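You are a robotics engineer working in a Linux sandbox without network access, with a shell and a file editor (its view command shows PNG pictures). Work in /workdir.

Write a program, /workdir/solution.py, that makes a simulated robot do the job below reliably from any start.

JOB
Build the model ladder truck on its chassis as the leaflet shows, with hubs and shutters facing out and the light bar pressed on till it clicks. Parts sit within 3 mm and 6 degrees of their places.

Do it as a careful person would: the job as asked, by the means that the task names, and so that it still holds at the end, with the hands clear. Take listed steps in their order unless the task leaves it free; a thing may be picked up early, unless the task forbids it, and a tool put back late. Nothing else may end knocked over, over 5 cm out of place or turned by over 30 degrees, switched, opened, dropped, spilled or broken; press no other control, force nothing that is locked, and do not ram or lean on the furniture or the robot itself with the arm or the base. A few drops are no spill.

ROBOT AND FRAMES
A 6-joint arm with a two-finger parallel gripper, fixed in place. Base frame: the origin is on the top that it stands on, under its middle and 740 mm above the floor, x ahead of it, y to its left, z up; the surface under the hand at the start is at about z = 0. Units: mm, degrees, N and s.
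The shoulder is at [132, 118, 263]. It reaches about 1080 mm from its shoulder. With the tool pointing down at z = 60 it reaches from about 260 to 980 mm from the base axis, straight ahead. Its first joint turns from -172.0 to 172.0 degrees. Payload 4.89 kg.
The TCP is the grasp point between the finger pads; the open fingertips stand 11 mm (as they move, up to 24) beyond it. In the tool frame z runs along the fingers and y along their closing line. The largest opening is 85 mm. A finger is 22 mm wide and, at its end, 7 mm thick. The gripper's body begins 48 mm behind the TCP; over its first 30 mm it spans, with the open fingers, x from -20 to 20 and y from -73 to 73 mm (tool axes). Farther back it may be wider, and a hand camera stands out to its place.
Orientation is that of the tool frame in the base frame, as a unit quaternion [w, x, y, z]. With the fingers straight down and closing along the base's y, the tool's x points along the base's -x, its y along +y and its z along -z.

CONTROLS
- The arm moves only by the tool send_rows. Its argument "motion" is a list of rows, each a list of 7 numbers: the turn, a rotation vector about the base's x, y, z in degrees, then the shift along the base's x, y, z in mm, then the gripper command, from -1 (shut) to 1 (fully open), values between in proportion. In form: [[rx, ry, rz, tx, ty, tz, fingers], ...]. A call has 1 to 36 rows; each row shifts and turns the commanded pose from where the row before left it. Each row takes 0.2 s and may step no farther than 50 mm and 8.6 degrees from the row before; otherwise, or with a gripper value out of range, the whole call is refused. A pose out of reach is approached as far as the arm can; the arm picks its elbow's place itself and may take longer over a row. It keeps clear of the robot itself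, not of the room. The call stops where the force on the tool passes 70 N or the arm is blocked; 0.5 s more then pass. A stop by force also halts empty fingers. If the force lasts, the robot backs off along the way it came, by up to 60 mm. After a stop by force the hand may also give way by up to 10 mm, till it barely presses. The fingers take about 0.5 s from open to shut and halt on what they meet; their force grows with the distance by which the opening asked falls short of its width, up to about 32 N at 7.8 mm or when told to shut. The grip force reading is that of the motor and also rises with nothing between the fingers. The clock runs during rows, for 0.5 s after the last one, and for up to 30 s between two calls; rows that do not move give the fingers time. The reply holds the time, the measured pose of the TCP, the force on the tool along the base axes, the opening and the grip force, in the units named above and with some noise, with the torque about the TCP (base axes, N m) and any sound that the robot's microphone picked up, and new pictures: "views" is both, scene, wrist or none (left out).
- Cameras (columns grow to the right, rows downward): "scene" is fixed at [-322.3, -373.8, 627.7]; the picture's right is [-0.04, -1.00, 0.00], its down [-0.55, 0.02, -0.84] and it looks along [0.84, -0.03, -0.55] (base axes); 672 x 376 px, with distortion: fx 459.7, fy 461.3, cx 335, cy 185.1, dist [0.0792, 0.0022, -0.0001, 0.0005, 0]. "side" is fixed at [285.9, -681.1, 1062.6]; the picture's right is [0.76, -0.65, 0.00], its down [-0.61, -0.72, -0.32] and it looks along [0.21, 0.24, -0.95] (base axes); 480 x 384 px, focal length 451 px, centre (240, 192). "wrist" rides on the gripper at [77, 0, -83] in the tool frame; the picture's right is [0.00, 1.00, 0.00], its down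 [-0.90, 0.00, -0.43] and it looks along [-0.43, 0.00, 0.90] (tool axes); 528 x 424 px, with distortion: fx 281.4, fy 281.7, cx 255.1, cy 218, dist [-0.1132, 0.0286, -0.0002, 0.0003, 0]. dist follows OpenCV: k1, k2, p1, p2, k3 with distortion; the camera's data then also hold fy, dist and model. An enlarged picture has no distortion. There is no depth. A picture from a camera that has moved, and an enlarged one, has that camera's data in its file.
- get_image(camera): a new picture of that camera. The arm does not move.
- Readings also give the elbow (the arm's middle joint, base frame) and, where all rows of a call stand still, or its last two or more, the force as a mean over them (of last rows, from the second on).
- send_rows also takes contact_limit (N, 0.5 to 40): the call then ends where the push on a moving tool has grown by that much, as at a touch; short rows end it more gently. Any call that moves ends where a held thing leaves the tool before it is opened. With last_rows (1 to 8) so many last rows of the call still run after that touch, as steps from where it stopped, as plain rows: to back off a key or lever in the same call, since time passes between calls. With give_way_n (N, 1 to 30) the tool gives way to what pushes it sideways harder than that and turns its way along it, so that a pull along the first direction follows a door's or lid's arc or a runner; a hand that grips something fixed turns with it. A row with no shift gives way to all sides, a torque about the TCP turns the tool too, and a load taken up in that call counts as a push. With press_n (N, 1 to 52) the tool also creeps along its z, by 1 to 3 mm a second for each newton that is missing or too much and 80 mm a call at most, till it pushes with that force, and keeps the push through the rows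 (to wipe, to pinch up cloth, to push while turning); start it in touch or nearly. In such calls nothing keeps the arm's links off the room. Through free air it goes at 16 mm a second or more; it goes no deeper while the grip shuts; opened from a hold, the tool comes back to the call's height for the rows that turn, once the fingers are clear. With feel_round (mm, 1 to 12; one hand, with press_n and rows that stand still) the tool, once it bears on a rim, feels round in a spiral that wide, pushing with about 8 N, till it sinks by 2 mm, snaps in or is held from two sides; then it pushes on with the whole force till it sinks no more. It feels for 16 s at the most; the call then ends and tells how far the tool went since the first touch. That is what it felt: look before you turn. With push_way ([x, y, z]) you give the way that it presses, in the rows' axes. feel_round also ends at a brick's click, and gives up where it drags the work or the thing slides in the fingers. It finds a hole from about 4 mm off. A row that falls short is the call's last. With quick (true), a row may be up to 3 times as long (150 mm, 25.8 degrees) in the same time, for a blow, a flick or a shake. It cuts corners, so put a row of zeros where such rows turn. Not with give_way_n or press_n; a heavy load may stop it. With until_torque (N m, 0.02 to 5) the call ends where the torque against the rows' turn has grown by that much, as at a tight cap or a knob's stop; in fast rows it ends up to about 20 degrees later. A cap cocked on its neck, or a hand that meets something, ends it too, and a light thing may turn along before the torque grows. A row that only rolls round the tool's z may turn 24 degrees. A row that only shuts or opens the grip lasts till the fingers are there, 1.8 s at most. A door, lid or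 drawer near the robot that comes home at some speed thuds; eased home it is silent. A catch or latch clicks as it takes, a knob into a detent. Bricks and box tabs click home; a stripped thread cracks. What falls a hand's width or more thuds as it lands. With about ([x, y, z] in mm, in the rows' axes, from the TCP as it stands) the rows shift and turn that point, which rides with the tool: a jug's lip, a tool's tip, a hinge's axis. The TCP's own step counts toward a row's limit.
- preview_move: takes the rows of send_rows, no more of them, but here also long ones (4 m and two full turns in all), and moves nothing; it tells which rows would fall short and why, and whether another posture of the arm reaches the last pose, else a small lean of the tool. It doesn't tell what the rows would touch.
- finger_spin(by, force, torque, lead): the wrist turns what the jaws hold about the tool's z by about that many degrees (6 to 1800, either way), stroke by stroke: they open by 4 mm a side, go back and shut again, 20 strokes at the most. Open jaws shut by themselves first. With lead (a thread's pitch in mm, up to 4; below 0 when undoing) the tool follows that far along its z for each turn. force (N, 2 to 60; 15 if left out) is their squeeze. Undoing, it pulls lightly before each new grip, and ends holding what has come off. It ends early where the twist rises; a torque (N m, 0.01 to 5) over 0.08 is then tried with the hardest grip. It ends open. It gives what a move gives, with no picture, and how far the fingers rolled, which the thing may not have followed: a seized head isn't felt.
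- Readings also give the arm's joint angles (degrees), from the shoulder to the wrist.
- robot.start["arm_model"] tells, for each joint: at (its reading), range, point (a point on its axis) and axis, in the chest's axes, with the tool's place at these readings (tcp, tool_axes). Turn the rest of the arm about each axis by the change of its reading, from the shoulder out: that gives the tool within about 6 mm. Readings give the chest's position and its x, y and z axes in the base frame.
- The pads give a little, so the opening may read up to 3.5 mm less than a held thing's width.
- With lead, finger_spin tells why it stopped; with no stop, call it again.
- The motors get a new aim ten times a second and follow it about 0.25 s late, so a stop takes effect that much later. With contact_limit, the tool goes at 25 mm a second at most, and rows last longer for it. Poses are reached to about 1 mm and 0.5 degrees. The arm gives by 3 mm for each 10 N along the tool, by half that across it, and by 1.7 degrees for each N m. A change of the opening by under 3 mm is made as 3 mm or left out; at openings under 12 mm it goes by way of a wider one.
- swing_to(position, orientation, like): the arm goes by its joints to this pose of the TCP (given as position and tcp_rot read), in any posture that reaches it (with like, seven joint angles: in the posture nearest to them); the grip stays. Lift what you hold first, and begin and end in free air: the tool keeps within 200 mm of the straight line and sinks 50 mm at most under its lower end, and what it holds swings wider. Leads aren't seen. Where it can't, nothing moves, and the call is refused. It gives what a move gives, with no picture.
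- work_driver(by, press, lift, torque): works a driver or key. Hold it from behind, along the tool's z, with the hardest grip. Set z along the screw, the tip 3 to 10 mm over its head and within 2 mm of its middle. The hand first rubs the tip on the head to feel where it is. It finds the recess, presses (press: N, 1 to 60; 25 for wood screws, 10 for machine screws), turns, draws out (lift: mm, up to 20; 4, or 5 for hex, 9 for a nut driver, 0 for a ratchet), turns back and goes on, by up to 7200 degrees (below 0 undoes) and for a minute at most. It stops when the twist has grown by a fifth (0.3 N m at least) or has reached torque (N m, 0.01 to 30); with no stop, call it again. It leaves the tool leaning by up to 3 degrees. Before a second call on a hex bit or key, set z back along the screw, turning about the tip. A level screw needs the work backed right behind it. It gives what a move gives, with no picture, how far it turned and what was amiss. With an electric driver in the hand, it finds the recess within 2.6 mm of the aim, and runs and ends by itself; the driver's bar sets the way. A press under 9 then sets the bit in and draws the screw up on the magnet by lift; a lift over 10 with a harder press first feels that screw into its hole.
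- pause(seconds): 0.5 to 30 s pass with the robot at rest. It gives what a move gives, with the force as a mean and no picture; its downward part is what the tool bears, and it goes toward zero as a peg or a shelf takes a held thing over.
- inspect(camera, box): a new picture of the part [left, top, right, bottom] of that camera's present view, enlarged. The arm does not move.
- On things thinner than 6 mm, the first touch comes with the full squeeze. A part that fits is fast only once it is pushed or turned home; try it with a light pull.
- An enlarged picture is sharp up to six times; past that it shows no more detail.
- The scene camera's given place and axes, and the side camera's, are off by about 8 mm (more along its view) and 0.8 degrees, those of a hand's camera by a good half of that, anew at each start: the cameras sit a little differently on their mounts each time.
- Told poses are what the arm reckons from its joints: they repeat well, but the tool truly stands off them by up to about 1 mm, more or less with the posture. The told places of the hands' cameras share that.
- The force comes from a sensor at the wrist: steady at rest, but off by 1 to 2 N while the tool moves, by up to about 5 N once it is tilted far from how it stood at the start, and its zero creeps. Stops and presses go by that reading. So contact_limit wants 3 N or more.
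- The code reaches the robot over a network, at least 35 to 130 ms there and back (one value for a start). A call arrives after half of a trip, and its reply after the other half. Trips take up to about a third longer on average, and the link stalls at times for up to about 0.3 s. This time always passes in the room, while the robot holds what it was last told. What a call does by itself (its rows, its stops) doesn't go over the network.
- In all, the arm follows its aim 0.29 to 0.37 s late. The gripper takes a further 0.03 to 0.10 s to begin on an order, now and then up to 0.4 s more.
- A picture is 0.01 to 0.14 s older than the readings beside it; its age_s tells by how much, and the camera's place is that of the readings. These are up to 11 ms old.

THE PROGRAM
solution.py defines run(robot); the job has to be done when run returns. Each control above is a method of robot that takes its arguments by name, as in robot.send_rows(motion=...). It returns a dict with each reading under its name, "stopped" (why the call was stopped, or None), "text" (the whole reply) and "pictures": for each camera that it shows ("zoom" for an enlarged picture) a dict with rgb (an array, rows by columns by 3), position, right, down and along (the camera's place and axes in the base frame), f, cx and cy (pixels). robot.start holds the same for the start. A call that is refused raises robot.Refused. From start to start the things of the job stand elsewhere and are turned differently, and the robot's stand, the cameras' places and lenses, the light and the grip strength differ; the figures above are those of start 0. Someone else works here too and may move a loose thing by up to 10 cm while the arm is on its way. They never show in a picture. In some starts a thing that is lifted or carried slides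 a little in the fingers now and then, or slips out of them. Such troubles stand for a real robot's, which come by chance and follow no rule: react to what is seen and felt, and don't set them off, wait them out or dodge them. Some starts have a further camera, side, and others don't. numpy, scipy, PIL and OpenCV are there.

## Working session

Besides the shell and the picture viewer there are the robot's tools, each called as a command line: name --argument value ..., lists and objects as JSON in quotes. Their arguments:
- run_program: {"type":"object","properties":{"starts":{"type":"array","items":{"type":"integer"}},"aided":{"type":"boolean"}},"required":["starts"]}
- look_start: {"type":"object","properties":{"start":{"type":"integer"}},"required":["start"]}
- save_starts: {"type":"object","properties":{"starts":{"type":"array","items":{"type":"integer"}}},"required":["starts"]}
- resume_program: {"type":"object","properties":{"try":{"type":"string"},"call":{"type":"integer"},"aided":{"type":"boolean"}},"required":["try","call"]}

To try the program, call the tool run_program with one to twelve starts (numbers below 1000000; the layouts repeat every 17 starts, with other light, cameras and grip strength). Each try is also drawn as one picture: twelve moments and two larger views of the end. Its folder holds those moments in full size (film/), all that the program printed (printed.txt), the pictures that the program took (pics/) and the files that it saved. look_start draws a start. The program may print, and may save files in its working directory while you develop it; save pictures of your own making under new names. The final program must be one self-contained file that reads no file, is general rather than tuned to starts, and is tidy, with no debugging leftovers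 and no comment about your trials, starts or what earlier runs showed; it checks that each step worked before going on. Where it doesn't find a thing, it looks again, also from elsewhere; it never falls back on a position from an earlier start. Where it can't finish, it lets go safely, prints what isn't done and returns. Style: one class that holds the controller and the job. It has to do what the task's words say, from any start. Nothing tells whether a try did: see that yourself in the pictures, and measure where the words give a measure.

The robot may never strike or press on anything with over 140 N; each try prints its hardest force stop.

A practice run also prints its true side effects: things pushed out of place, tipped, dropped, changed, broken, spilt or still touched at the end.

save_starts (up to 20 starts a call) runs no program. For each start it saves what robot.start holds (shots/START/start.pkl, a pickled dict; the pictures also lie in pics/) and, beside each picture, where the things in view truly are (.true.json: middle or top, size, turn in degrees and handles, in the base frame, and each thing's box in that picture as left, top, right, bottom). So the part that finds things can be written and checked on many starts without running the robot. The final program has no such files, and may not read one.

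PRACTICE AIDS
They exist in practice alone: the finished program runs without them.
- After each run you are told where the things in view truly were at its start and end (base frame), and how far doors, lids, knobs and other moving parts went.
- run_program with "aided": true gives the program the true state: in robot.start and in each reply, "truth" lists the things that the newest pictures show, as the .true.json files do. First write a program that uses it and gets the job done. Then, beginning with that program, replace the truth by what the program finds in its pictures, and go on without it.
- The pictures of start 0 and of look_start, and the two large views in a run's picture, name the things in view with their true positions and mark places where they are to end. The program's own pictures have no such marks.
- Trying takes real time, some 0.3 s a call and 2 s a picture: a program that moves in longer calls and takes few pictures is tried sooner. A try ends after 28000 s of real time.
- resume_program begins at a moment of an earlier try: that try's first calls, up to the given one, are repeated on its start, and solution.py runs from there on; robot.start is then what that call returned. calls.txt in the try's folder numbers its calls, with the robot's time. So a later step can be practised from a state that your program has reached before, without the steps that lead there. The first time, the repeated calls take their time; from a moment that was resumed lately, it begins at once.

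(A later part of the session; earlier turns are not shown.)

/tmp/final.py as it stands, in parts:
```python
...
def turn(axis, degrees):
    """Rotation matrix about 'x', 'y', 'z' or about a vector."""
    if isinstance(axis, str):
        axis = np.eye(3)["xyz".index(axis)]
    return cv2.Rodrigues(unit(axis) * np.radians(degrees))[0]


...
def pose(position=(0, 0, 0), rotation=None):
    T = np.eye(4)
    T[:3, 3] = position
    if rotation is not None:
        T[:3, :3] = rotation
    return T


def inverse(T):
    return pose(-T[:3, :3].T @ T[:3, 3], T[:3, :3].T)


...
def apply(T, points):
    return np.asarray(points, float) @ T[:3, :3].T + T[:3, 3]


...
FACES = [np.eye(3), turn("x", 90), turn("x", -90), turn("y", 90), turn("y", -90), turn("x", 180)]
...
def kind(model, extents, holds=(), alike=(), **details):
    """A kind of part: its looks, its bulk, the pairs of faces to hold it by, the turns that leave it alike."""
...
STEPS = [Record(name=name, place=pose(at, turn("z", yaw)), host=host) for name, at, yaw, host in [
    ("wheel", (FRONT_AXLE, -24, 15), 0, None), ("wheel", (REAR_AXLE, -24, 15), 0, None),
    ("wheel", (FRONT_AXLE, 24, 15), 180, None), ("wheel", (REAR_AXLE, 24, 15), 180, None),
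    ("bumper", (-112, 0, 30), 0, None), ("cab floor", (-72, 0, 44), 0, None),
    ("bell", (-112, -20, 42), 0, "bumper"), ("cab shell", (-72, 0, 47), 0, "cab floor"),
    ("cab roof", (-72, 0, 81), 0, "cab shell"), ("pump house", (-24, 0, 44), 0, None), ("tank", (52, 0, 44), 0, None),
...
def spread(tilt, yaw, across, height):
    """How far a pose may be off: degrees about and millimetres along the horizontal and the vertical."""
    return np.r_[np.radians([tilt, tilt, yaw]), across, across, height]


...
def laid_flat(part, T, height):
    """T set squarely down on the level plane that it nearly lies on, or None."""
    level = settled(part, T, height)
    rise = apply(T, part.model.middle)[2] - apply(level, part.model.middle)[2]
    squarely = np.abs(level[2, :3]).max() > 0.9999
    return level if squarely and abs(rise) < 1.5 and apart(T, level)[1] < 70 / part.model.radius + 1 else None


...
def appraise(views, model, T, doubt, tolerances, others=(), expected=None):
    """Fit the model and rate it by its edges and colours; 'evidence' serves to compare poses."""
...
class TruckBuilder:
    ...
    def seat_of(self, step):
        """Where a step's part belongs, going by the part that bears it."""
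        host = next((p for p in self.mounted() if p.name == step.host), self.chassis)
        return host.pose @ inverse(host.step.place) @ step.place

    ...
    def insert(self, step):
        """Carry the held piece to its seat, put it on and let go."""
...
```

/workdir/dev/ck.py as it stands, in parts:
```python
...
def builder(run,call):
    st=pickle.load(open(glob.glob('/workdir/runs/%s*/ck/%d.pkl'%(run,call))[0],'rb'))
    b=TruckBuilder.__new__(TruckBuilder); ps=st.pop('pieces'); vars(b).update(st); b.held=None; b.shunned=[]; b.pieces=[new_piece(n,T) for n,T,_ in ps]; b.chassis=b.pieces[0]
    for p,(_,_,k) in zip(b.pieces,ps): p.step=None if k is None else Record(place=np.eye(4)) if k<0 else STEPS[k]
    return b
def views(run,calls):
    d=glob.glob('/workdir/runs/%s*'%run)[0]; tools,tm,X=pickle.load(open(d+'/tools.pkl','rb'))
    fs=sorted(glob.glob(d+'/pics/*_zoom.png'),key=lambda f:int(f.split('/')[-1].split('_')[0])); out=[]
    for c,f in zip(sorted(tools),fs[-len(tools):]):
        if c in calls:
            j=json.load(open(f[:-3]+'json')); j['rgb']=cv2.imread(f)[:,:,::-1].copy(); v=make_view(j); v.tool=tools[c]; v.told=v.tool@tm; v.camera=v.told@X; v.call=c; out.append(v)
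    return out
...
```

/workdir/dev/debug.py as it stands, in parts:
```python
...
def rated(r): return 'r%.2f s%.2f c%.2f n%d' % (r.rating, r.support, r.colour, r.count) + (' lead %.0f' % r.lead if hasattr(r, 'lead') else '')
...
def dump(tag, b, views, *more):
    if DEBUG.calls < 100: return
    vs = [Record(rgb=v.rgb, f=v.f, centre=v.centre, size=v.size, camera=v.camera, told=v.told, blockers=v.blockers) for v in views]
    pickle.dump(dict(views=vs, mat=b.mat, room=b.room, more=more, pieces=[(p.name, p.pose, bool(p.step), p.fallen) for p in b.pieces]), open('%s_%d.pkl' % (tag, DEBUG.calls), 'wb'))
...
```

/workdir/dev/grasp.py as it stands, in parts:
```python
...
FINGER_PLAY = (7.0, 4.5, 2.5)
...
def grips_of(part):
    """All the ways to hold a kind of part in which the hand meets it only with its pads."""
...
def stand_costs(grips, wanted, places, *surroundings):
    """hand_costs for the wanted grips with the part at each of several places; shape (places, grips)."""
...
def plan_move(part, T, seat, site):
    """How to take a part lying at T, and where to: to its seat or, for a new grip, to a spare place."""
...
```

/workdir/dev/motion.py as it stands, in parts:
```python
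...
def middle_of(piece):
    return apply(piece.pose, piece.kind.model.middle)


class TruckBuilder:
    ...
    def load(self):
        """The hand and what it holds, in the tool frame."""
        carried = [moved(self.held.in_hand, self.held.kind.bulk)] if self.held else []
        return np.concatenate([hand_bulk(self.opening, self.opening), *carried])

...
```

```bash
cd /workdir && ls runs | tail -20; nproc; tail -n 60 runs/029_start115/log.txt | cut -c1-220
```

```text
027_start10
027_start13
027_start14
027_start15
027_start16
028_start102
028_start103
028_start104
028_start105
028_start106
028_start107
028_start108
028_start109
028_start110
029_start111
029_start112
029_start113
029_start114
029_start115
029_start116
2
1436   hold r0.59 s0.67 c0.89 n80 [0.1  0.01 0.07] [0.   0.04 0.  ] 12.8
1436   truck s0.70 n1160 [ 0.5  -0.4  -0.26  0.09 -0.08 -0.06]
1441   hold r0.61 s0.69 c0.89 n80 [ 0.02 -0.02  0.01] [-0.   -0.01 -0.01] 12.8
1441   truck s0.67 n2285 [ 0.09 -0.06  0.03  0.02 -0.07  0.02]
1444   touch, short 1.64 [-0.5  0.1  0.1] [ 0.04  0.43 -1.64  0.07  0.11  0.26]
1446   press 12 1.25 [-2.6  2.4 12.1] 12.8 
1447    >> heard: snap
1447   press 20 -0.26 [-2.   3.8 19.3] 12.8 heard: snap
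1450   pushed, short 0.34 [-0.5 -0.1  0.5] [ 0.17  0.43 -0.34 -0.4   0.04  0.05]
1450   centre [-0.36 -0.04]
1457   truck s0.63 n2593 [-0.06 -0.05  0.16  0.12 -0.04 -0.  ]
1457 check light bar r0.77 s0.78 c0.98 n236 lead inf [-0.28 -0.62  0.17 -0.75 -0.1  -0.08]
1457 ===== upper ladder
1463 examine upper ladder r0.59 s0.73 c0.80 n830 lead 65 [ 0.01  1.76 -0.94  7.19 -0.55  0.08]
1463 plan w20+14 tip [-0.    0.    9.39] dir [ 0.  0. -1.] lean 0 cost 2.31  
1467 pick upper ladder r0.66 s0.74 c0.89 n500 [-0.11 -0.06  0.05 -0.15  0.04  0.08]
1473   shut 20.4 5.3 of 20.1 at [ 0.14 -0.2  -0.7  -0.02  0.03 -0.3 ] [-0.1 -0.3 -0.2]
1475   hold r0.65 s0.73 c0.89 n451 [-0.01  0.09 -0.09] [0.14 0.01 0.15] 20.4
1478 DROP upper ladder at [ 12.66 -24.4  149.78]
1478 TROUBLE the upper ladder was dropped
1489 examine upper ladder r0.43 s0.52 c0.82 n821 lead 9 [  -5.37   -1.32   -2.11   -0.09  -35.8  -176.13]
1492 examine upper ladder r0.41 s0.50 c0.81 n1119 lead 6 [  -5.31   -1.29   -2.11   -0.06  -36.03 -176.06]
1519 search upper ladder True [0.74 0.69 0.63 0.63] [ 58.11 -23.88  20.25  -0.01   0.02  -1.  ]
1528 examine upper ladder r0.62 s0.76 c0.82 n1249 lead 86 [-0.33 -0.08  0.02  1.37  0.32 -0.07]
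1528 plan w20+14 tip [-61.99   0.    11.01] dir [0.64 0.   0.77] lean 40 cost 32.68 [-1.    0.    0.   88.64] 
1532 pick upper ladder r0.75 s0.77 c0.97 n460 [ 0.51 -0.25  0.19 -0.03  0.18 -0.04]
1538   shut 20.4 5.3 of 20.1 at [-0.53 -0.1  -0.01 -0.22  0.29  0.3 ] [ 0.  -1.3  0.4]
1540   hold r0.67 s0.71 c0.94 n438 [ 0.07 -0.02  0.07] [ 0.04 -0.2  -0.11] 20.4
1544   hold r0.50 s0.66 c0.75 n434 [0.04 0.01 0.21] [ 0.07 -0.09 -0.04] 20.4
1549 put down upper ladder 0 -0.23 [-1.8  0.9 -0.7]
1560 examine upper ladder r0.46 s0.64 c0.72 n846 lead 73 [ 0.39  0.09 -1.24  1.47  0.07 -0.  ]
1587 search upper ladder True [0.63 0.6  0.6  0.57] [ 29.08  27.61 135.42   0.02  -0.87   0.49]
1596 examine upper ladder r0.24 s0.37 c0.65 n1026 lead 6 [  -6.13    2.85   -0.08   -1.22   26.34 -177.11]
1605 examine upper ladder r0.24 s0.38 c0.63 n936 lead 1 [ 0.49 -1.54 -1.32 -1.43 -0.06 -0.53]
1614 examine upper ladder r0.16 s0.32 c0.51 n1058 lead 2 [-1.88  2.16  0.37  4.06  0.98  1.5 ]
1623 examine upper ladder r0.26 s0.35 c0.75 n1042 lead 15 [-16.81  -3.1   -2.44   4.19  -0.08  -1.14]
1627 examine upper ladder r0.25 s0.34 c0.73 n1613 lead 29 [-13.49  -1.77  -2.67   5.36   0.14  -2.41]
1690 search upper ladder True []
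1801 search upper ladder True [0.59 0.47] [58.06 14.1  82.24  0.08  0.98  0.2 ]
1810 examine upper ladder r0.15 s0.29 c0.53 n918 lead 10 [ 1.6   3.15 -2.83 22.31  2.77 -0.5 ]
1819 examine upper ladder r0.22 s0.30 c0.75 n1033 lead 23 [ -2.55   0.37   3.92  -3.15 -19.27 174.88]
1909 search upper ladder True [0.42 0.4  0.4  0.27] [-271.86  191.71   10.6    -0.17    0.75    0.64]
1918 examine upper ladder r0.08 s0.18 c0.43 n885 lead 9 [   0.06    2.5     2.05    4.78   -1.07 -174.03]
1927 examine upper ladder r0.14 s0.20 c0.70 n961 lead 2 [14.75  1.47 -1.33  4.32  0.37  0.89]
1936 examine upper ladder r0.14 s0.30 c0.46 n1095 lead 5 [   8.81    0.56   16.25    1.09 -178.42   22.99]
1936 FAILED 
  File "solution.py", line 2215, in build
    self.mount(step)
    ~~~~~~~~~~^^^^^^
  File "solution.py", line 2166, in mount
    if self.advance(piece, step, attempt % 3 < 2) and self.check(piece, step):
       ~~~~~~~~~~~~^^^^^^^^^^^^^^^^^^^^^^^^^^^^^^
  File "solution.py", line 2142, in advance
    self.locate(piece)
    ~~~~~~~~~~~^^^^^^^
  File "solution.py", line 1708, in locate
    raise LookupError(f"the {piece.name} is not to be found")
LookupError: the upper ladder is not to be found

1938 END real 3281 s
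```

```bash
cd /workdir && grep -n "upper" runs/029_start113/log.txt | tail -40 | cut -c1-220; ls runs/029_start113 runs/029_start115
```

```text
635:1413 examine upper ladder r0.61 s0.77 c0.80 n839 lead 70 [ 0.25  0.17 -0.56  0.64  0.43  0.07]
638:1417 pick upper ladder r0.63 s0.74 c0.85 n500 [-0.89 -0.21  0.19  0.12  0.03 -0.05]
656:1433 DROP upper ladder at [ 11.52   0.25 123.03]
657:1433 TROUBLE the upper ladder was dropped
663:1444 examine upper ladder r0.36 s0.42 c0.84 n950 lead 30 [  0.43   3.47  -1.83  -0.29  14.3  179.29]
665:1447 examine upper ladder r0.31 s0.38 c0.83 n1239 lead 7 [ 12.79   2.81  -1.97 -10.8    0.17  -0.56]
675:1474 search upper ladder True [0.58 0.56 0.54 0.54] [133.05 182.91  -1.11  -0.04   0.93   0.36]
679:1483 examine upper ladder r0.32 s0.43 c0.74 n610 lead 1 [ -9.59  -4.09   2.73 -13.46  -0.4   -4.19]
681:1486 examine upper ladder r0.32 s0.41 c0.77 n632 lead 5 [11.09 -6.16  0.86 -1.67 -0.65 -2.81]
685:1495 examine upper ladder r0.45 s0.58 c0.77 n518 lead 1 [ 0.02 -1.88 -1.59 -7.81  0.24 -0.33]
687:1498 examine upper ladder r0.32 s0.45 c0.71 n907 lead 20 [-0.52  1.06 -1.51 -4.41  0.19  0.33]
691:1507 examine upper ladder r0.34 s0.43 c0.79 n682 lead 20 [  -1.66   -8.6     8.11    1.15 -174.49  -43.26]
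693:1510 examine upper ladder r0.34 s0.49 c0.69 n1135 lead 1 [  -6.13    5.18   -2.7    -0.35   -3.46 -179.67]
697:1519 examine upper ladder r0.29 s0.41 c0.71 n587 lead 9 [-9.79 -0.13 -0.59 -5.71  0.01 -0.22]
699:1522 examine upper ladder r0.28 s0.40 c0.70 n768 lead 16 [   2.83    0.73   -1.37    0.88    0.76 -179.71]
721:1585 search upper ladder True [0.65 0.6  0.6  0.59] [132.17 196.48   8.18  -0.    -0.97  -0.26]
725:1594 examine upper ladder r0.32 s0.49 c0.67 n582 lead 17 [   2.93   -2.42   16.01   -0.14 -179.49   11.74]
727:1597 examine upper ladder r0.25 s0.35 c0.72 n812 lead 0 [-9.83 -1.8   1.9   0.27  1.48  2.1 ]
731:1606 examine upper ladder r0.39 s0.48 c0.82 n834 lead 1 [  -2.44   -3.17   -1.16    0.32   12.96 -178.47]
733:1609 examine upper ladder r0.36 s0.46 c0.77 n1001 lead 19 [ -2.83  -7.04  11.65  -2.26 178.16  24.55]
737:1618 examine upper ladder r0.31 s0.49 c0.64 n557 lead 19 [-1.05 -2.07 -1.7   8.29  0.18 -0.24]
739:1621 examine upper ladder r0.29 s0.40 c0.73 n874 lead 12 [  -1.08    0.25   12.89 -173.22    7.06    0.47]
743:1630 examine upper ladder r0.16 s0.27 c0.59 n812 lead 85 [-13.8   -0.36   2.94  -0.27   0.88   0.36]
765:1693 search upper ladder True [0.52 0.51 0.49 0.48] [53.91 39.68 35.23 -0.07  0.95  0.31]
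769:1702 examine upper ladder r0.12 s0.27 c0.46 n492 lead 7 [11.84 -7.08 -9.76  5.62 -0.43 -3.42]
773:1711 examine upper ladder r0.32 s0.48 c0.66 n820 lead 9 [  2.42  -5.04  16.76  -0.65 178.78  20.51]
775:1714 examine upper ladder r0.33 s0.48 c0.69 n1004 lead 40 [   2.45   -5.74   16.08 -170.39   -0.3    -0.38]
779:1723 examine upper ladder r0.24 s0.33 c0.73 n831 lead 7 [ -0.12  -2.07   0.51 -18.91   0.22  -0.27]
783:1732 examine upper ladder r0.28 s0.47 c0.61 n513 lead 25 [ 0.56  6.22  4.61 22.34  1.21 -1.31]
785:1735 examine upper ladder r0.30 s0.44 c0.68 n653 lead 29 [-15.63  -5.15   0.99   5.34   0.01   0.13]
807:1800 search upper ladder True [0.56 0.51 0.48 0.46] [  7.47  98.07 116.9    0.01  -0.87   0.5 ]
811:1809 examine upper ladder r0.42 s0.49 c0.86 n988 lead 8 [-13.17  -1.21  -2.06  17.38   0.19   0.43]
814:1813 examine upper ladder r0.37 s0.44 c0.83 n1454 lead 12 [-13.83  -1.22  -2.07  17.24   0.19   0.44]
818:1822 examine upper ladder r0.48 s0.61 c0.79 n537 lead 4 [-9.32  7.55 -2.17 -1.6   0.18 -0.51]
820:1825 examine upper ladder r0.42 s0.56 c0.75 n598 lead 16 [  0.71   7.41  -2.21   0.25   2.56 179.58]
824:1834 examine upper ladder r0.43 s0.52 c0.82 n742 lead 11 [-12.35  -4.07   4.72 -20.01  -0.07   0.53]
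826:1837 examine upper ladder r0.38 s0.50 c0.76 n992 lead 5 [ 12.97  -4.84   6.04 -24.99  -0.03   0.15]
830:1846 examine upper ladder r0.45 s0.55 c0.81 n486 lead 4 [ 3.65  1.94  1.06  4.67 -0.1  -4.09]
832:1849 examine upper ladder r0.46 s0.58 c0.80 n882 lead 81 [  1.75  -2.46  15.93   3.65 177.99  21.49]
845:LookupError: the upper ladder is not to be found
runs/029_start113:
calls.txt
ck
film
film.png
fits
log.txt
pics
printed.txt
solution.py
stock_1193.pkl
stock_1474.pkl
stock_149.pkl
stock_1585.pkl
stock_1693.pkl
stock_1800.pkl
stock_600.pkl
stock_702.pkl
stock_792.pkl
tools.pkl

runs/029_start115:
calls.txt
ck
film
film.png
fits
log.txt
pics
printed.txt
solution.py
stock_1072.pkl
stock_1222.pkl
stock_1412.pkl
stock_1519.pkl
stock_1587.pkl
stock_1690.pkl
stock_1801.pkl
stock_1909.pkl
stock_315.pkl
stock_567.pkl
stock_659.pkl
tools.pkl
```

```bash
cd /workdir && ls runs/029_start115/fits | tail -22; ls runs/029_start113/fits | awk -F_ '$1>1430' | head -8; ls runs/029_start113/film; cat dev/show.py
```

```text
1433_hold_light_bar.jpg
1436_hold_light_bar.jpg
1441_hold_light_bar.jpg
1457_check_light_bar.jpg
1463_examine_upper_ladder.jpg
1467_pick_upper_ladder.jpg
1475_hold_upper_ladder.jpg
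1492_examine_upper_ladder.jpg
1528_examine_upper_ladder.jpg
1532_pick_upper_ladder.jpg
1540_hold_upper_ladder.jpg
1544_hold_upper_ladder.jpg
1560_examine_upper_ladder.jpg
1596_examine_upper_ladder.jpg
1605_examine_upper_ladder.jpg
1614_examine_upper_ladder.jpg
1627_examine_upper_ladder.jpg
1810_examine_upper_ladder.jpg
1819_examine_upper_ladder.jpg
1918_examine_upper_ladder.jpg
1927_examine_upper_ladder.jpg
1936_examine_upper_ladder.jpg
1447_examine_upper_ladder.jpg
1486_examine_upper_ladder.jpg
1498_examine_upper_ladder.jpg
1510_examine_upper_ladder.jpg
1522_examine_upper_ladder.jpg
1597_examine_upper_ladder.jpg
1609_examine_upper_ladder.jpg
1621_examine_upper_ladder.jpg
00_0s.png
01_45s.png
02_141s.png
03_228s.png
04_360s.png
05_563s.png
06_871s.png
07_1084s.png
08_1340s.png
09_1660s.png
10_2151s.png
11_2513s.png
"""show.py height cols files... -> /tmp/m.png"""
import cv2,numpy as np,sys
h=int(sys.argv[1]); w=int(sys.argv[2]); ims=[cv2.imread(f) for f in sys.argv[3:]]
ims=[cv2.resize(i,None,fx=h/i.shape[0],fy=h/i.shape[0],interpolation=cv2.INTER_AREA if h<i.shape[0] else cv2.INTER_CUBIC) for i in ims]
rows=[np.hstack(ims[k:k+w]) for k in range(0,len(ims),w)]; W=max(r.shape[1] for r in rows)
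cv2.imwrite('/tmp/m.png',np.vstack([np.pad(r,((0,0),(0,W-r.shape[1]),(0,0))) for r in rows]))
```

```bash
cd /workdir && python dev/show.py 400 1 runs/029_start115/fits/1560* runs/029_start113/fits/1447* runs/029_start115/fits/1492*
```

```text
(no output)
```

View /tmp/m.png

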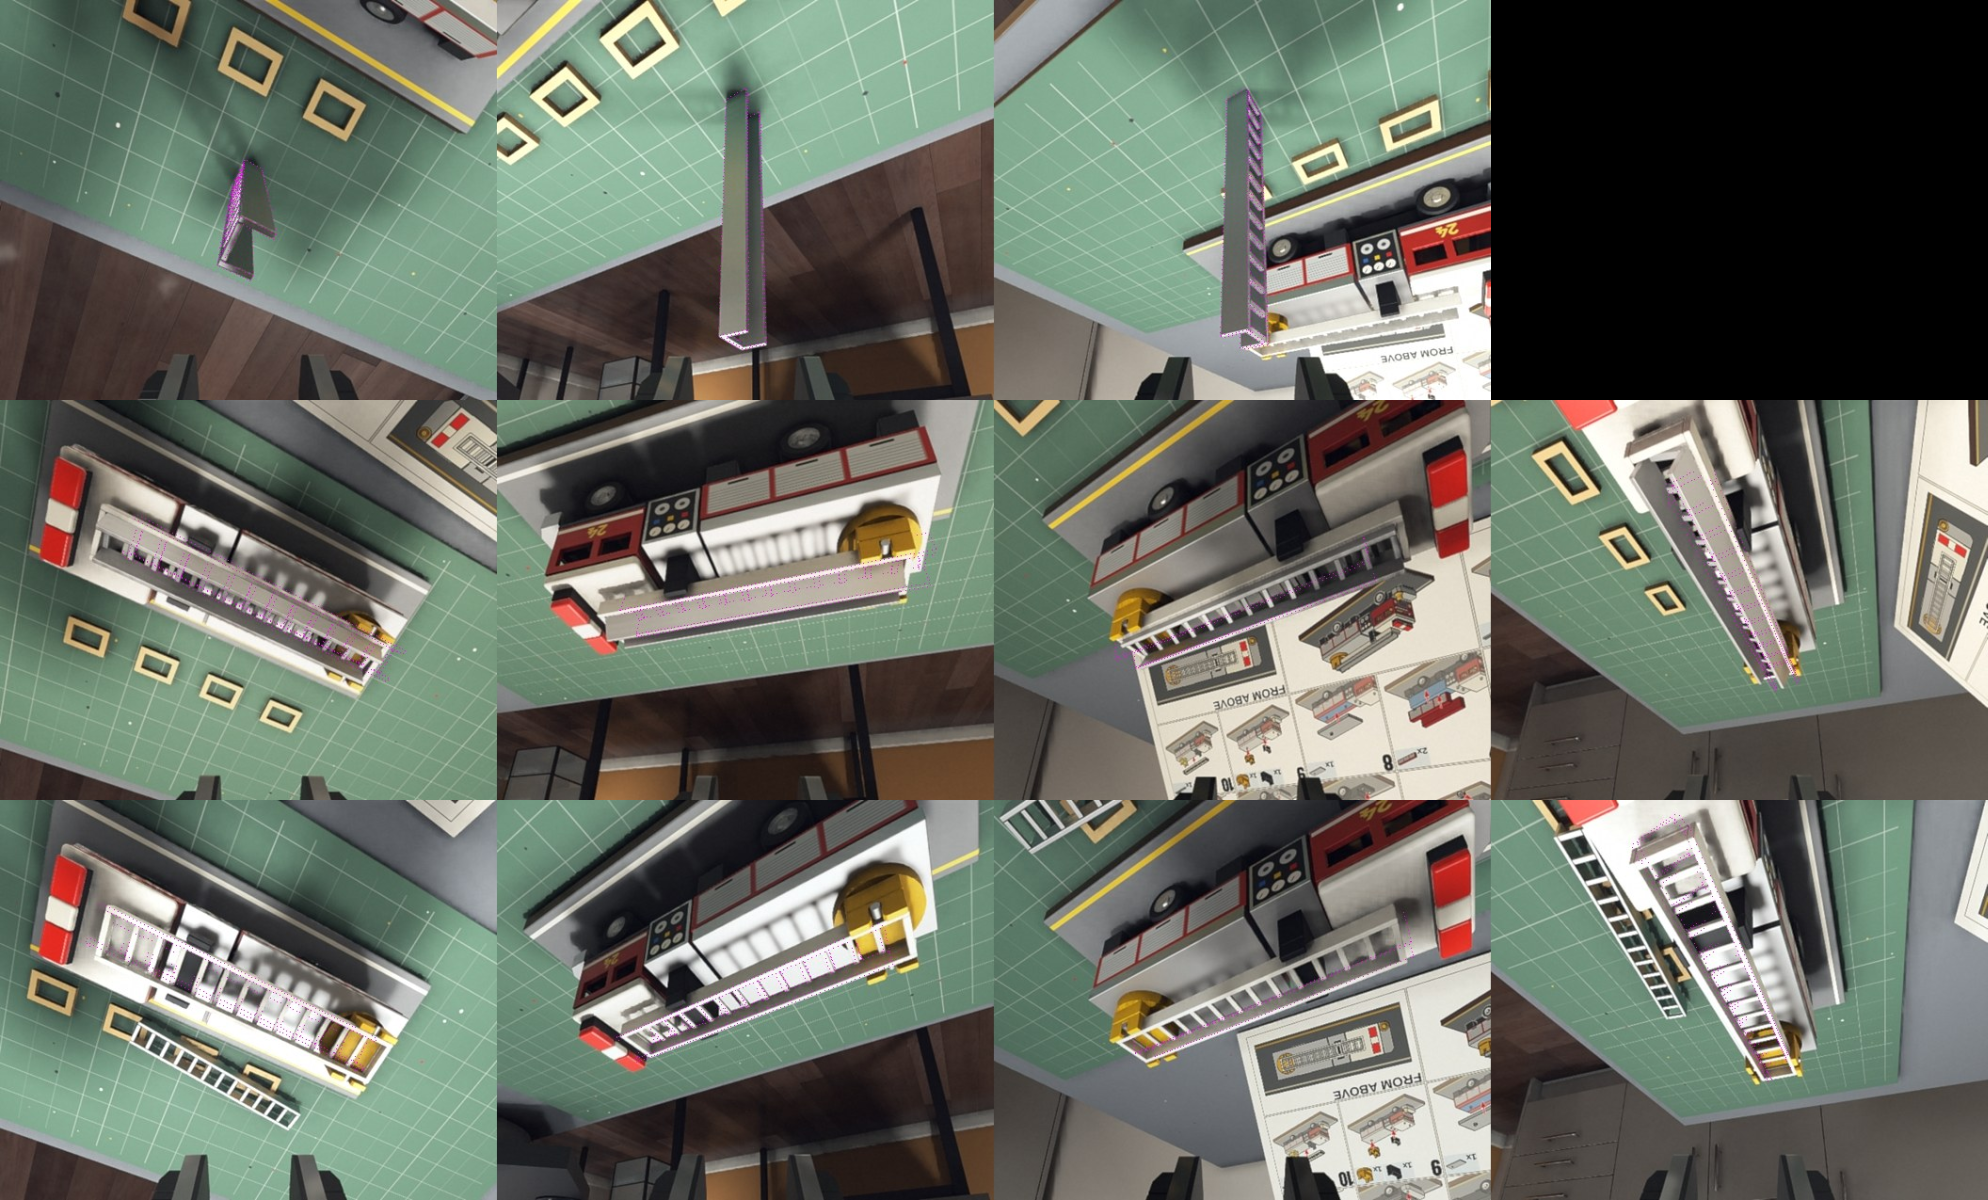

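```bash
cd /workdir && cat /tmp/tfar.txt | tail -40; grep -n "ladder rest" runs/029_start114/log.txt | cut -c1-200 | head -30; echo; grep -n -A14 "DROP locker" runs/029_start116/log.txt | cut -c1-200 | tail -42
```

```text
2:87 search ladder rest True [0.47 0.46 0.45 0.45] [-397.05   91.19   15.95   -0.1     0.83   -0.54]
335:1026 ===== ladder rest
336:1036 examine ladder rest r0.06 s0.19 c0.34 n449 lead 15 [  -9.93   -1.08   -0.47    7.92    2.88 -175.54]
337:1045 examine ladder rest r0.12 s0.20 c0.60 n388 lead 28 [  -7.13   -7.56   -0.12   10.41   -3.45 -173.56]
338:1054 examine ladder rest r0.17 s0.36 c0.47 n383 lead 51 [  14.57    0.49    5.1    15.71    3.27 -172.36]
339:1063 examine ladder rest r0.11 s0.19 c0.57 n362 lead 30 [  -5.44   -3.4    -4.24    1.91    7.07 -171.76]
342:1090 search ladder rest True [0.77 0.67 0.66 0.56] [-249.4   174.72   -2.23   -1.      0.02    0.02]
343:1099 examine ladder rest r0.79 s0.81 c0.97 n550 lead 141 [ -0.08  -0.13   0.78   1.29  -0.43 179.29]
345:1103 pick ladder rest r0.83 s0.83 c1.00 n179 [-0.05  0.15 -0.15  0.04 -0.02 -0.01]
349:1118 DROP ladder rest at [-240.47   37.3    21.51]
350:1118 TROUBLE the ladder rest was dropped
353:1147 search ladder rest True [0.63 0.38 0.38 0.34] [-229.1   112.32    7.89    1.     -0.     -0.03]
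354:1156 examine ladder rest r0.75 s0.81 c0.93 n516 lead 190 [-1.58  0.36 -0.05  0.2   2.43  0.08]
356:1160 pick ladder rest r0.63 s0.76 c0.83 n220 [ 0.03 -0.07 -0.23 -0.09  0.03  0.01]
360:1169 TROUBLE there is no place to lay the ladder rest down
361:1170   more trouble there is no place to lay the ladder rest down
362:1171   more trouble there is no place to lay the ladder rest down
363:1172   more trouble there is no place to lay the ladder rest down
364:1173   more trouble there is no place to lay the ladder rest down

221:797 DROP locker at [ 62.02 -66.1   69.54]
222-797 TROUBLE the locker was dropped
223-826 search locker True [0.82 0.8  0.66 0.6 ] [83.17 15.56  7.89  0.    0.98  0.21]
224-835 examine locker r0.68 s0.80 c0.84 n457 lead 29 [-0.22 -0.97 -0.27 -1.19  0.15 -0.13]
225-838 examine locker r0.69 s0.78 c0.88 n648 lead 31 [-0.06 -0.94 -0.1  -1.4   0.18 -0.23]
226-838 TROUBLE there is no way to take the locker
227-875 examine locker r0.69 s0.81 c0.85 n453 lead 30 [-0.33 -0.04 -0.26  0.25 -0.06  0.15]
228-878 examine locker r0.69 s0.78 c0.88 n644 lead 28 [ 0.04 -0.03 -0.1   0.11 -0.02  0.03]
229-878 TROUBLE there is no way to take the locker
230-915 examine locker r0.69 s0.81 c0.85 n455 lead 27 [-0.38  0.03 -0.13  0.15 -0.03  0.11]
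231-918 examine locker r0.71 s0.80 c0.89 n636 lead 31 [-0.17  0.06 -0.09  0.2  -0.05  0.05]
232-918 TROUBLE there is no way to take the locker
233-955 examine locker r0.67 s0.81 c0.83 n460 lead 26 [-0.12  0.05 -0.02 -0.19  0.08 -0.  ]
234-958 examine locker r0.68 s0.78 c0.88 n650 lead 26 [-0.03  0.06  0.18 -0.42  0.09 -0.11]
235-958 TROUBLE there is no way to take the locker
```

```bash
cd /workdir && sed -n 353,362p runs/029_start114/log.txt | cut -c1-200; python dev/show.py 380 1 runs/029_start116/fits/0838* runs/029_start114/fits/1156* runs/029_start114/fits/116*hold*; cat /tmp/tfar.txt; cat dev/t_far.py
```

```text
1147 search ladder rest True [0.63 0.38 0.38 0.34] [-229.1   112.32    7.89    1.     -0.     -0.03]
1156 examine ladder rest r0.75 s0.81 c0.93 n516 lead 190 [-1.58  0.36 -0.05  0.2   2.43  0.08]
1156 plan w36+24 tip [-6.71 -0.   13.13] dir [-1. -0. -0.] lean 0 cost 6.43  SNATCH
1160 pick ladder rest r0.63 s0.76 c0.83 n220 [ 0.03 -0.07 -0.23 -0.09  0.03  0.01]
1167   shut 44.5 5.3 of 36.0 at [ 0.57  0.36 -0.32  0.12  0.2   0.07] [-0.1  0.   0.8]
1169   hold r0.17 s0.23 c0.73 n200 [ 0.   -0.13  0.01] [ 0.02 -0.05 -0.06] 44.5
1169   slid refused from s0.23 n200 to r0.22 s0.29 c0.76 n204 [ 1.28 -0.    2.95] True
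1169 TROUBLE there is no place to lay the ladder rest down
1170   more trouble there is no place to lay the ladder rest down
1171   more trouble there is no place to lay the ladder rest down
"""plan all steps of all layouts offline; list what is not plain"""
import sys,time; sys.path.insert(0,'/workdir/dev')
from ck import *
def one(L):
    name,mat,C,things=L; b=TruckBuilder.__new__(TruckBuilder); b.mat=mat; b.furnish([1]); b.held=None; b.refused=[]; b.shunned=[]
    b.chassis=new_piece('chassis',C); b.chassis.step=Record(place=np.eye(4)); b.pieces=[b.chassis]; lines=[]
    for n,T in things:
        if n=='cradled wheel': b.pieces+=[new_piece('wheel',T),new_piece('cradle',T)]
        elif n!='chassis': b.pieces.append(new_piece(n,T))
    for step in STEPS:
        p=b.next_piece(step); seat=b.seat_of(step); txt=''; odd=False
        if ONLY and step.name not in ONLY: p.pose=seat; p.step=step; continue
        for hop in range(4):
            t0=time.time(); site=b.site(p); c=middle_of(p)
            m=plan_move(p.kind,p.pose,seat,site) or plan_snatch(p.kind,p.pose,site)
            txt+=' r%.0f a%.0f'%(np.hypot(*c[:2]),(heading(p.pose[:3,0])-heading(c)+90)%180-90)
            if m is None: txt+=' NONE'; odd=True; break
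            tip=m.grip[:3,3]+m.grip[:3,2]*tip_reach(m.width); lean=np.degrees(np.arccos(-m.tool[2,2].clip(-1,1)))
            sk=apart(m.tool,p.pose@m.grip)[1]
            txt+=' [w%.0f+%.0f tip %s lean %.0f%s c%.1f]'%(m.width,m.opening-m.width,np.round(tip),lean,'' if m.square else ' SNATCH %.0f tilt %.0f dir %s %.0fs'%(sk,np.degrees(np.arcsin(m.tool[2,1])),np.round(m.grip[:3,1],2),time.time()-t0),m.cost)
            odd|=not m.square or hop>0
            if not m.square or m.spare is None: break
            p.pose=settled(p.kind,m.spare,mat[2,3])
        p.pose=seat; p.step=step
        if odd: lines.append(f'{name} {step.name}{txt}')
    return lines
ONLY=sys.argv[1:]
if __name__=='__main__':
    from multiprocessing import Pool
    for l in Pool(2).map(one,pickle.load(open('/workdir/dev/layouts.pkl','rb'))):
        if l: print('\n'.join(l))
```

View /tmp/m.png

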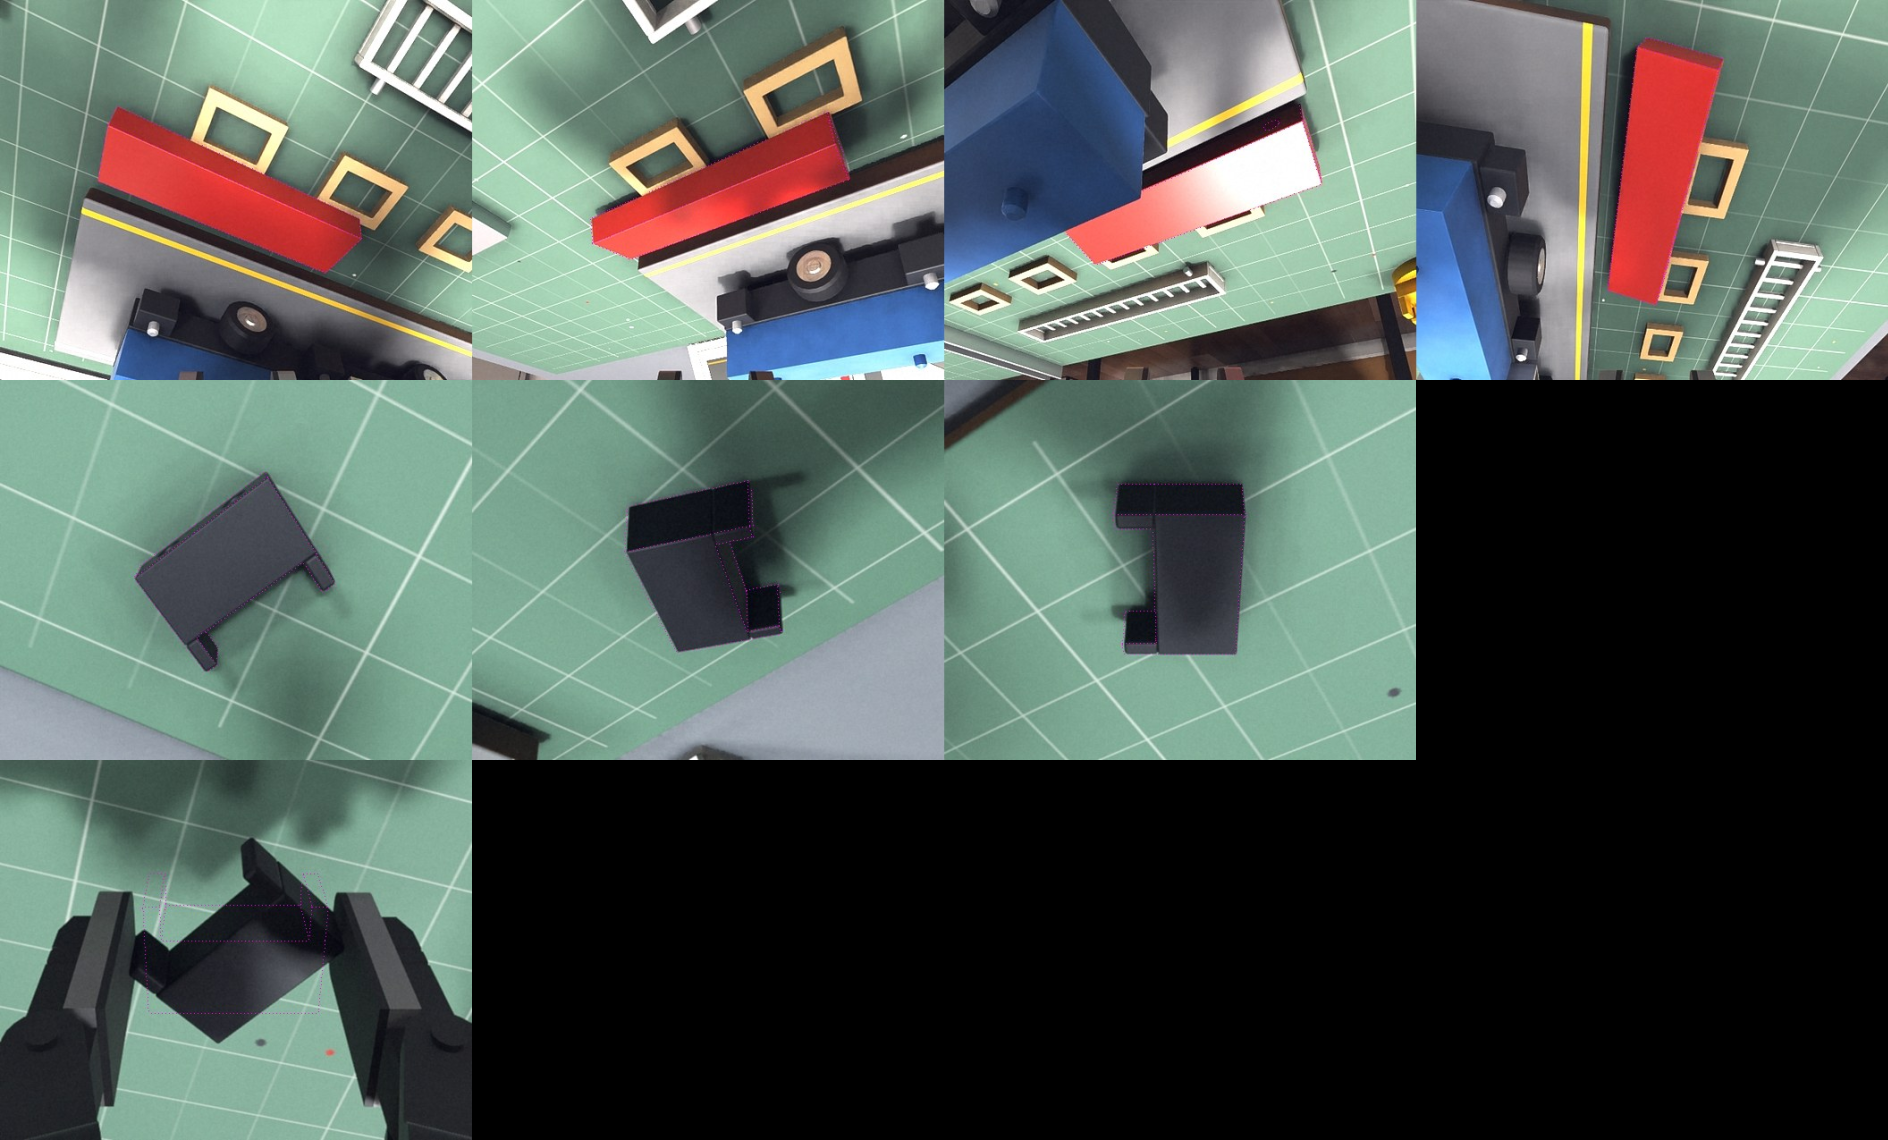

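```bash
cd /workdir && cat > /tmp/a1.py <<'E'
import sys; sys.path.insert(0,'/workdir/dev')
from ck import *
b=builder('029_start114',1026)
vs=views('029_start114',range(1148,1157)); print(len(vs))
st=pickle.load(open('/workdir/runs/029_start114/stock_1147.pkl','rb')) if glob.glob('/workdir/runs/029_start114/stock_1147.pkl') else None
p=[q for q in b.pieces if q.name=='ladder rest'][0]
best=None
for yaw in range(0,360,15):
  for f in (3,4):
    T=b.mat@pose((-229.1,112.3,7.9),turn('z',yaw)@FACES[f])
    r=appraise(vs,p.kind.model,T,spread(10,10,5,3),(3,2,1.2,.8,.5))
    if best is None or r.evidence>best.evidence: best=r
print(rated(best)); p.pose=best.pose; print(p.pose, laid_flat(p.kind,p.pose,b.mat[2,3]))
pickle.dump(p.pose,open('/tmp/rest114.pkl','wb'))
step=[s for s in STEPS if s.name=='ladder rest'][0]
site=b.site(p); t=time.time()
m=plan_move(p.kind,p.pose,b.seat_of(step),site); print(m and vars(m),time.time()-t)
g=grips_of(p.kind); lying=np.array([p.pose@A for A in p.kind.alike])
c,o=stand_costs(g,np.ones(len(g.pose),bool),lying,site,FINGER_PLAY,1.2); print(np.isfinite(c).sum(),c.min())
print(len(b.refused))
for q in b.pieces: print(q.name, None if q.pose is None else apply(inverse(b.mat),middle_of(q)).round(), end='; ')
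E
python /tmp/a1.py; cat /tmp/tfar.txt; sed -n 343,349p runs/029_start114/log.txt | cut -c1-200
```

```text
3
r0.77 s0.83 c0.93 n515
[[   0.01    0.97   -0.25  484.04]
 [  -0.02    0.25    0.97 -209.34]
 [   1.     -0.      0.02   14.76]
 [   0.      0.      0.      1.  ]] [[   0.      0.97   -0.25  484.04]
 [  -0.      0.25    0.97 -209.34]
 [   1.      0.      0.     14.97]
 [   0.      0.      0.      1.  ]]
{'tool': array([[  -0.16,    0.97,    0.19,  476.61],
       [   0.63,    0.25,   -0.73, -180.41],
       [  -0.76,   -0.  ,   -0.66,   33.15],
       [   0.  ,    0.  ,    0.  ,    1.  ]]), 'grip': array([[  0.77,  -0.  ,   0.64, -17.9 ],
       [ -0.  ,  -1.  ,   0.  ,   0.  ],
       [  0.64,  -0.  ,  -0.77,  30.17],
       [  0.  ,   0.  ,   0.  ,   1.  ]]), 'width': np.float64(36.0), 'span': np.float64(36.0), 'opening': np.float64(50.0), 'spare': None, 'square': True, 'cost': np.float64(10.695793297270578)} 9.290149211883545
726 0.2343616035669554
0
chassis [ 1. 82. 25.]; wheel [-72.  58.  29.]; wheel [ 52. 106.  29.]; wheel [-71. 106.  29.]; wheel [52. 58. 29.]; bumper [-111.   82.   39.]; cab floor [-72.  82.  59.]; bell [-111.   63.   51.]; cab shell [-72.  83.  66.]; cab roof [-72.  82.  90.]; pump house [-23.  82.  65.]; tank [53. 82. 61.]; locker [53. 59. 58.]; locker [ 53. 104.  58.]; deck [53. 82. 79.]; ladder rest [-240.  119.    7.]; pivot [ 143. -152.   15.]; lower ladder None; light bar [-242. -153.    7.]; upper ladder [ -19. -130.    8.]; cradle [-92. -21.   4.]; cradle [ 94. -21.   4.]; cradle [-30. -21.   4.]; cradle [ 32. -21.   4.]; 1099 examine ladder rest r0.79 s0.81 c0.97 n550 lead 141 [ -0.08  -0.13   0.78   1.29  -0.43 179.29]
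1099 plan w36+9 tip [ 1.5  0.  10.5] dir [1. 0. 0.] lean 0 cost 15.7 [-1.    0.    0.   14.97] 
1103 pick ladder rest r0.83 s0.83 c1.00 n179 [-0.05  0.15 -0.15  0.04 -0.02 -0.01]
1109   shut 36.0 4.9 of 36.0 at [-0.28 -0.65  0.36 -0.02  0.05 -0.07] [0.2 0.1 0.8]
1111   hold r0.80 s0.80 c1.00 n116 [-0.15 -0.02  0.03] [ 0.02  0.12 -0.01] 36.0
1115   hold r0.77 s0.80 c0.96 n118 [ 0.01 -0.   -0.  ] [ 0.02 -0.02 -0.02] 36.0
1118 DROP ladder rest at [-240.47   37.3    21.51]
```

```bash
cd /workdir && grep -n "lower ladder\|gone" runs/029_start114/log.txt | cut -c1-200 | head -30; head -3 runs/029_start114/log.txt | cut -c1-200; cat /tmp/tfar.txt; ps aux | grep t_far | head -3
```

```text
300:912 gone: lower ladder r0.20 s0.35 c0.58 n1550
301:912 search lower ladder False [0.14] [111.7  -51.73   9.89  -0.01   0.36   0.93]
303:912 search lower ladder True []
340:1090 search lower ladder False [0.15 0.14 0.14 0.14] [-392.47   17.08   -7.01   -0.02    0.04    1.  ]
341:1090 search lower ladder True [0.24 0.23 0.22 0.22] [-394.22  -14.09   26.6    -0.23   -0.95    0.22]
351:1147 search lower ladder False [0.2  0.18] [-96.89   5.72  12.67  -0.04   0.06   1.  ]
352:1147 search lower ladder True [0.35 0.31 0.29 0.29] [-180.84  172.28   71.1    -0.74   -0.67   -0.01]
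87 calibrated [-5.53 -0.19 -7.13  0.18  0.25 -0.09] [ 624.74 -393.44    8.47] -45.23 0.79
87 search ladder rest True [0.47 0.46 0.45 0.45] [-397.05   91.19   15.95   -0.1     0.83   -0.54]
87 ===== wheel
```

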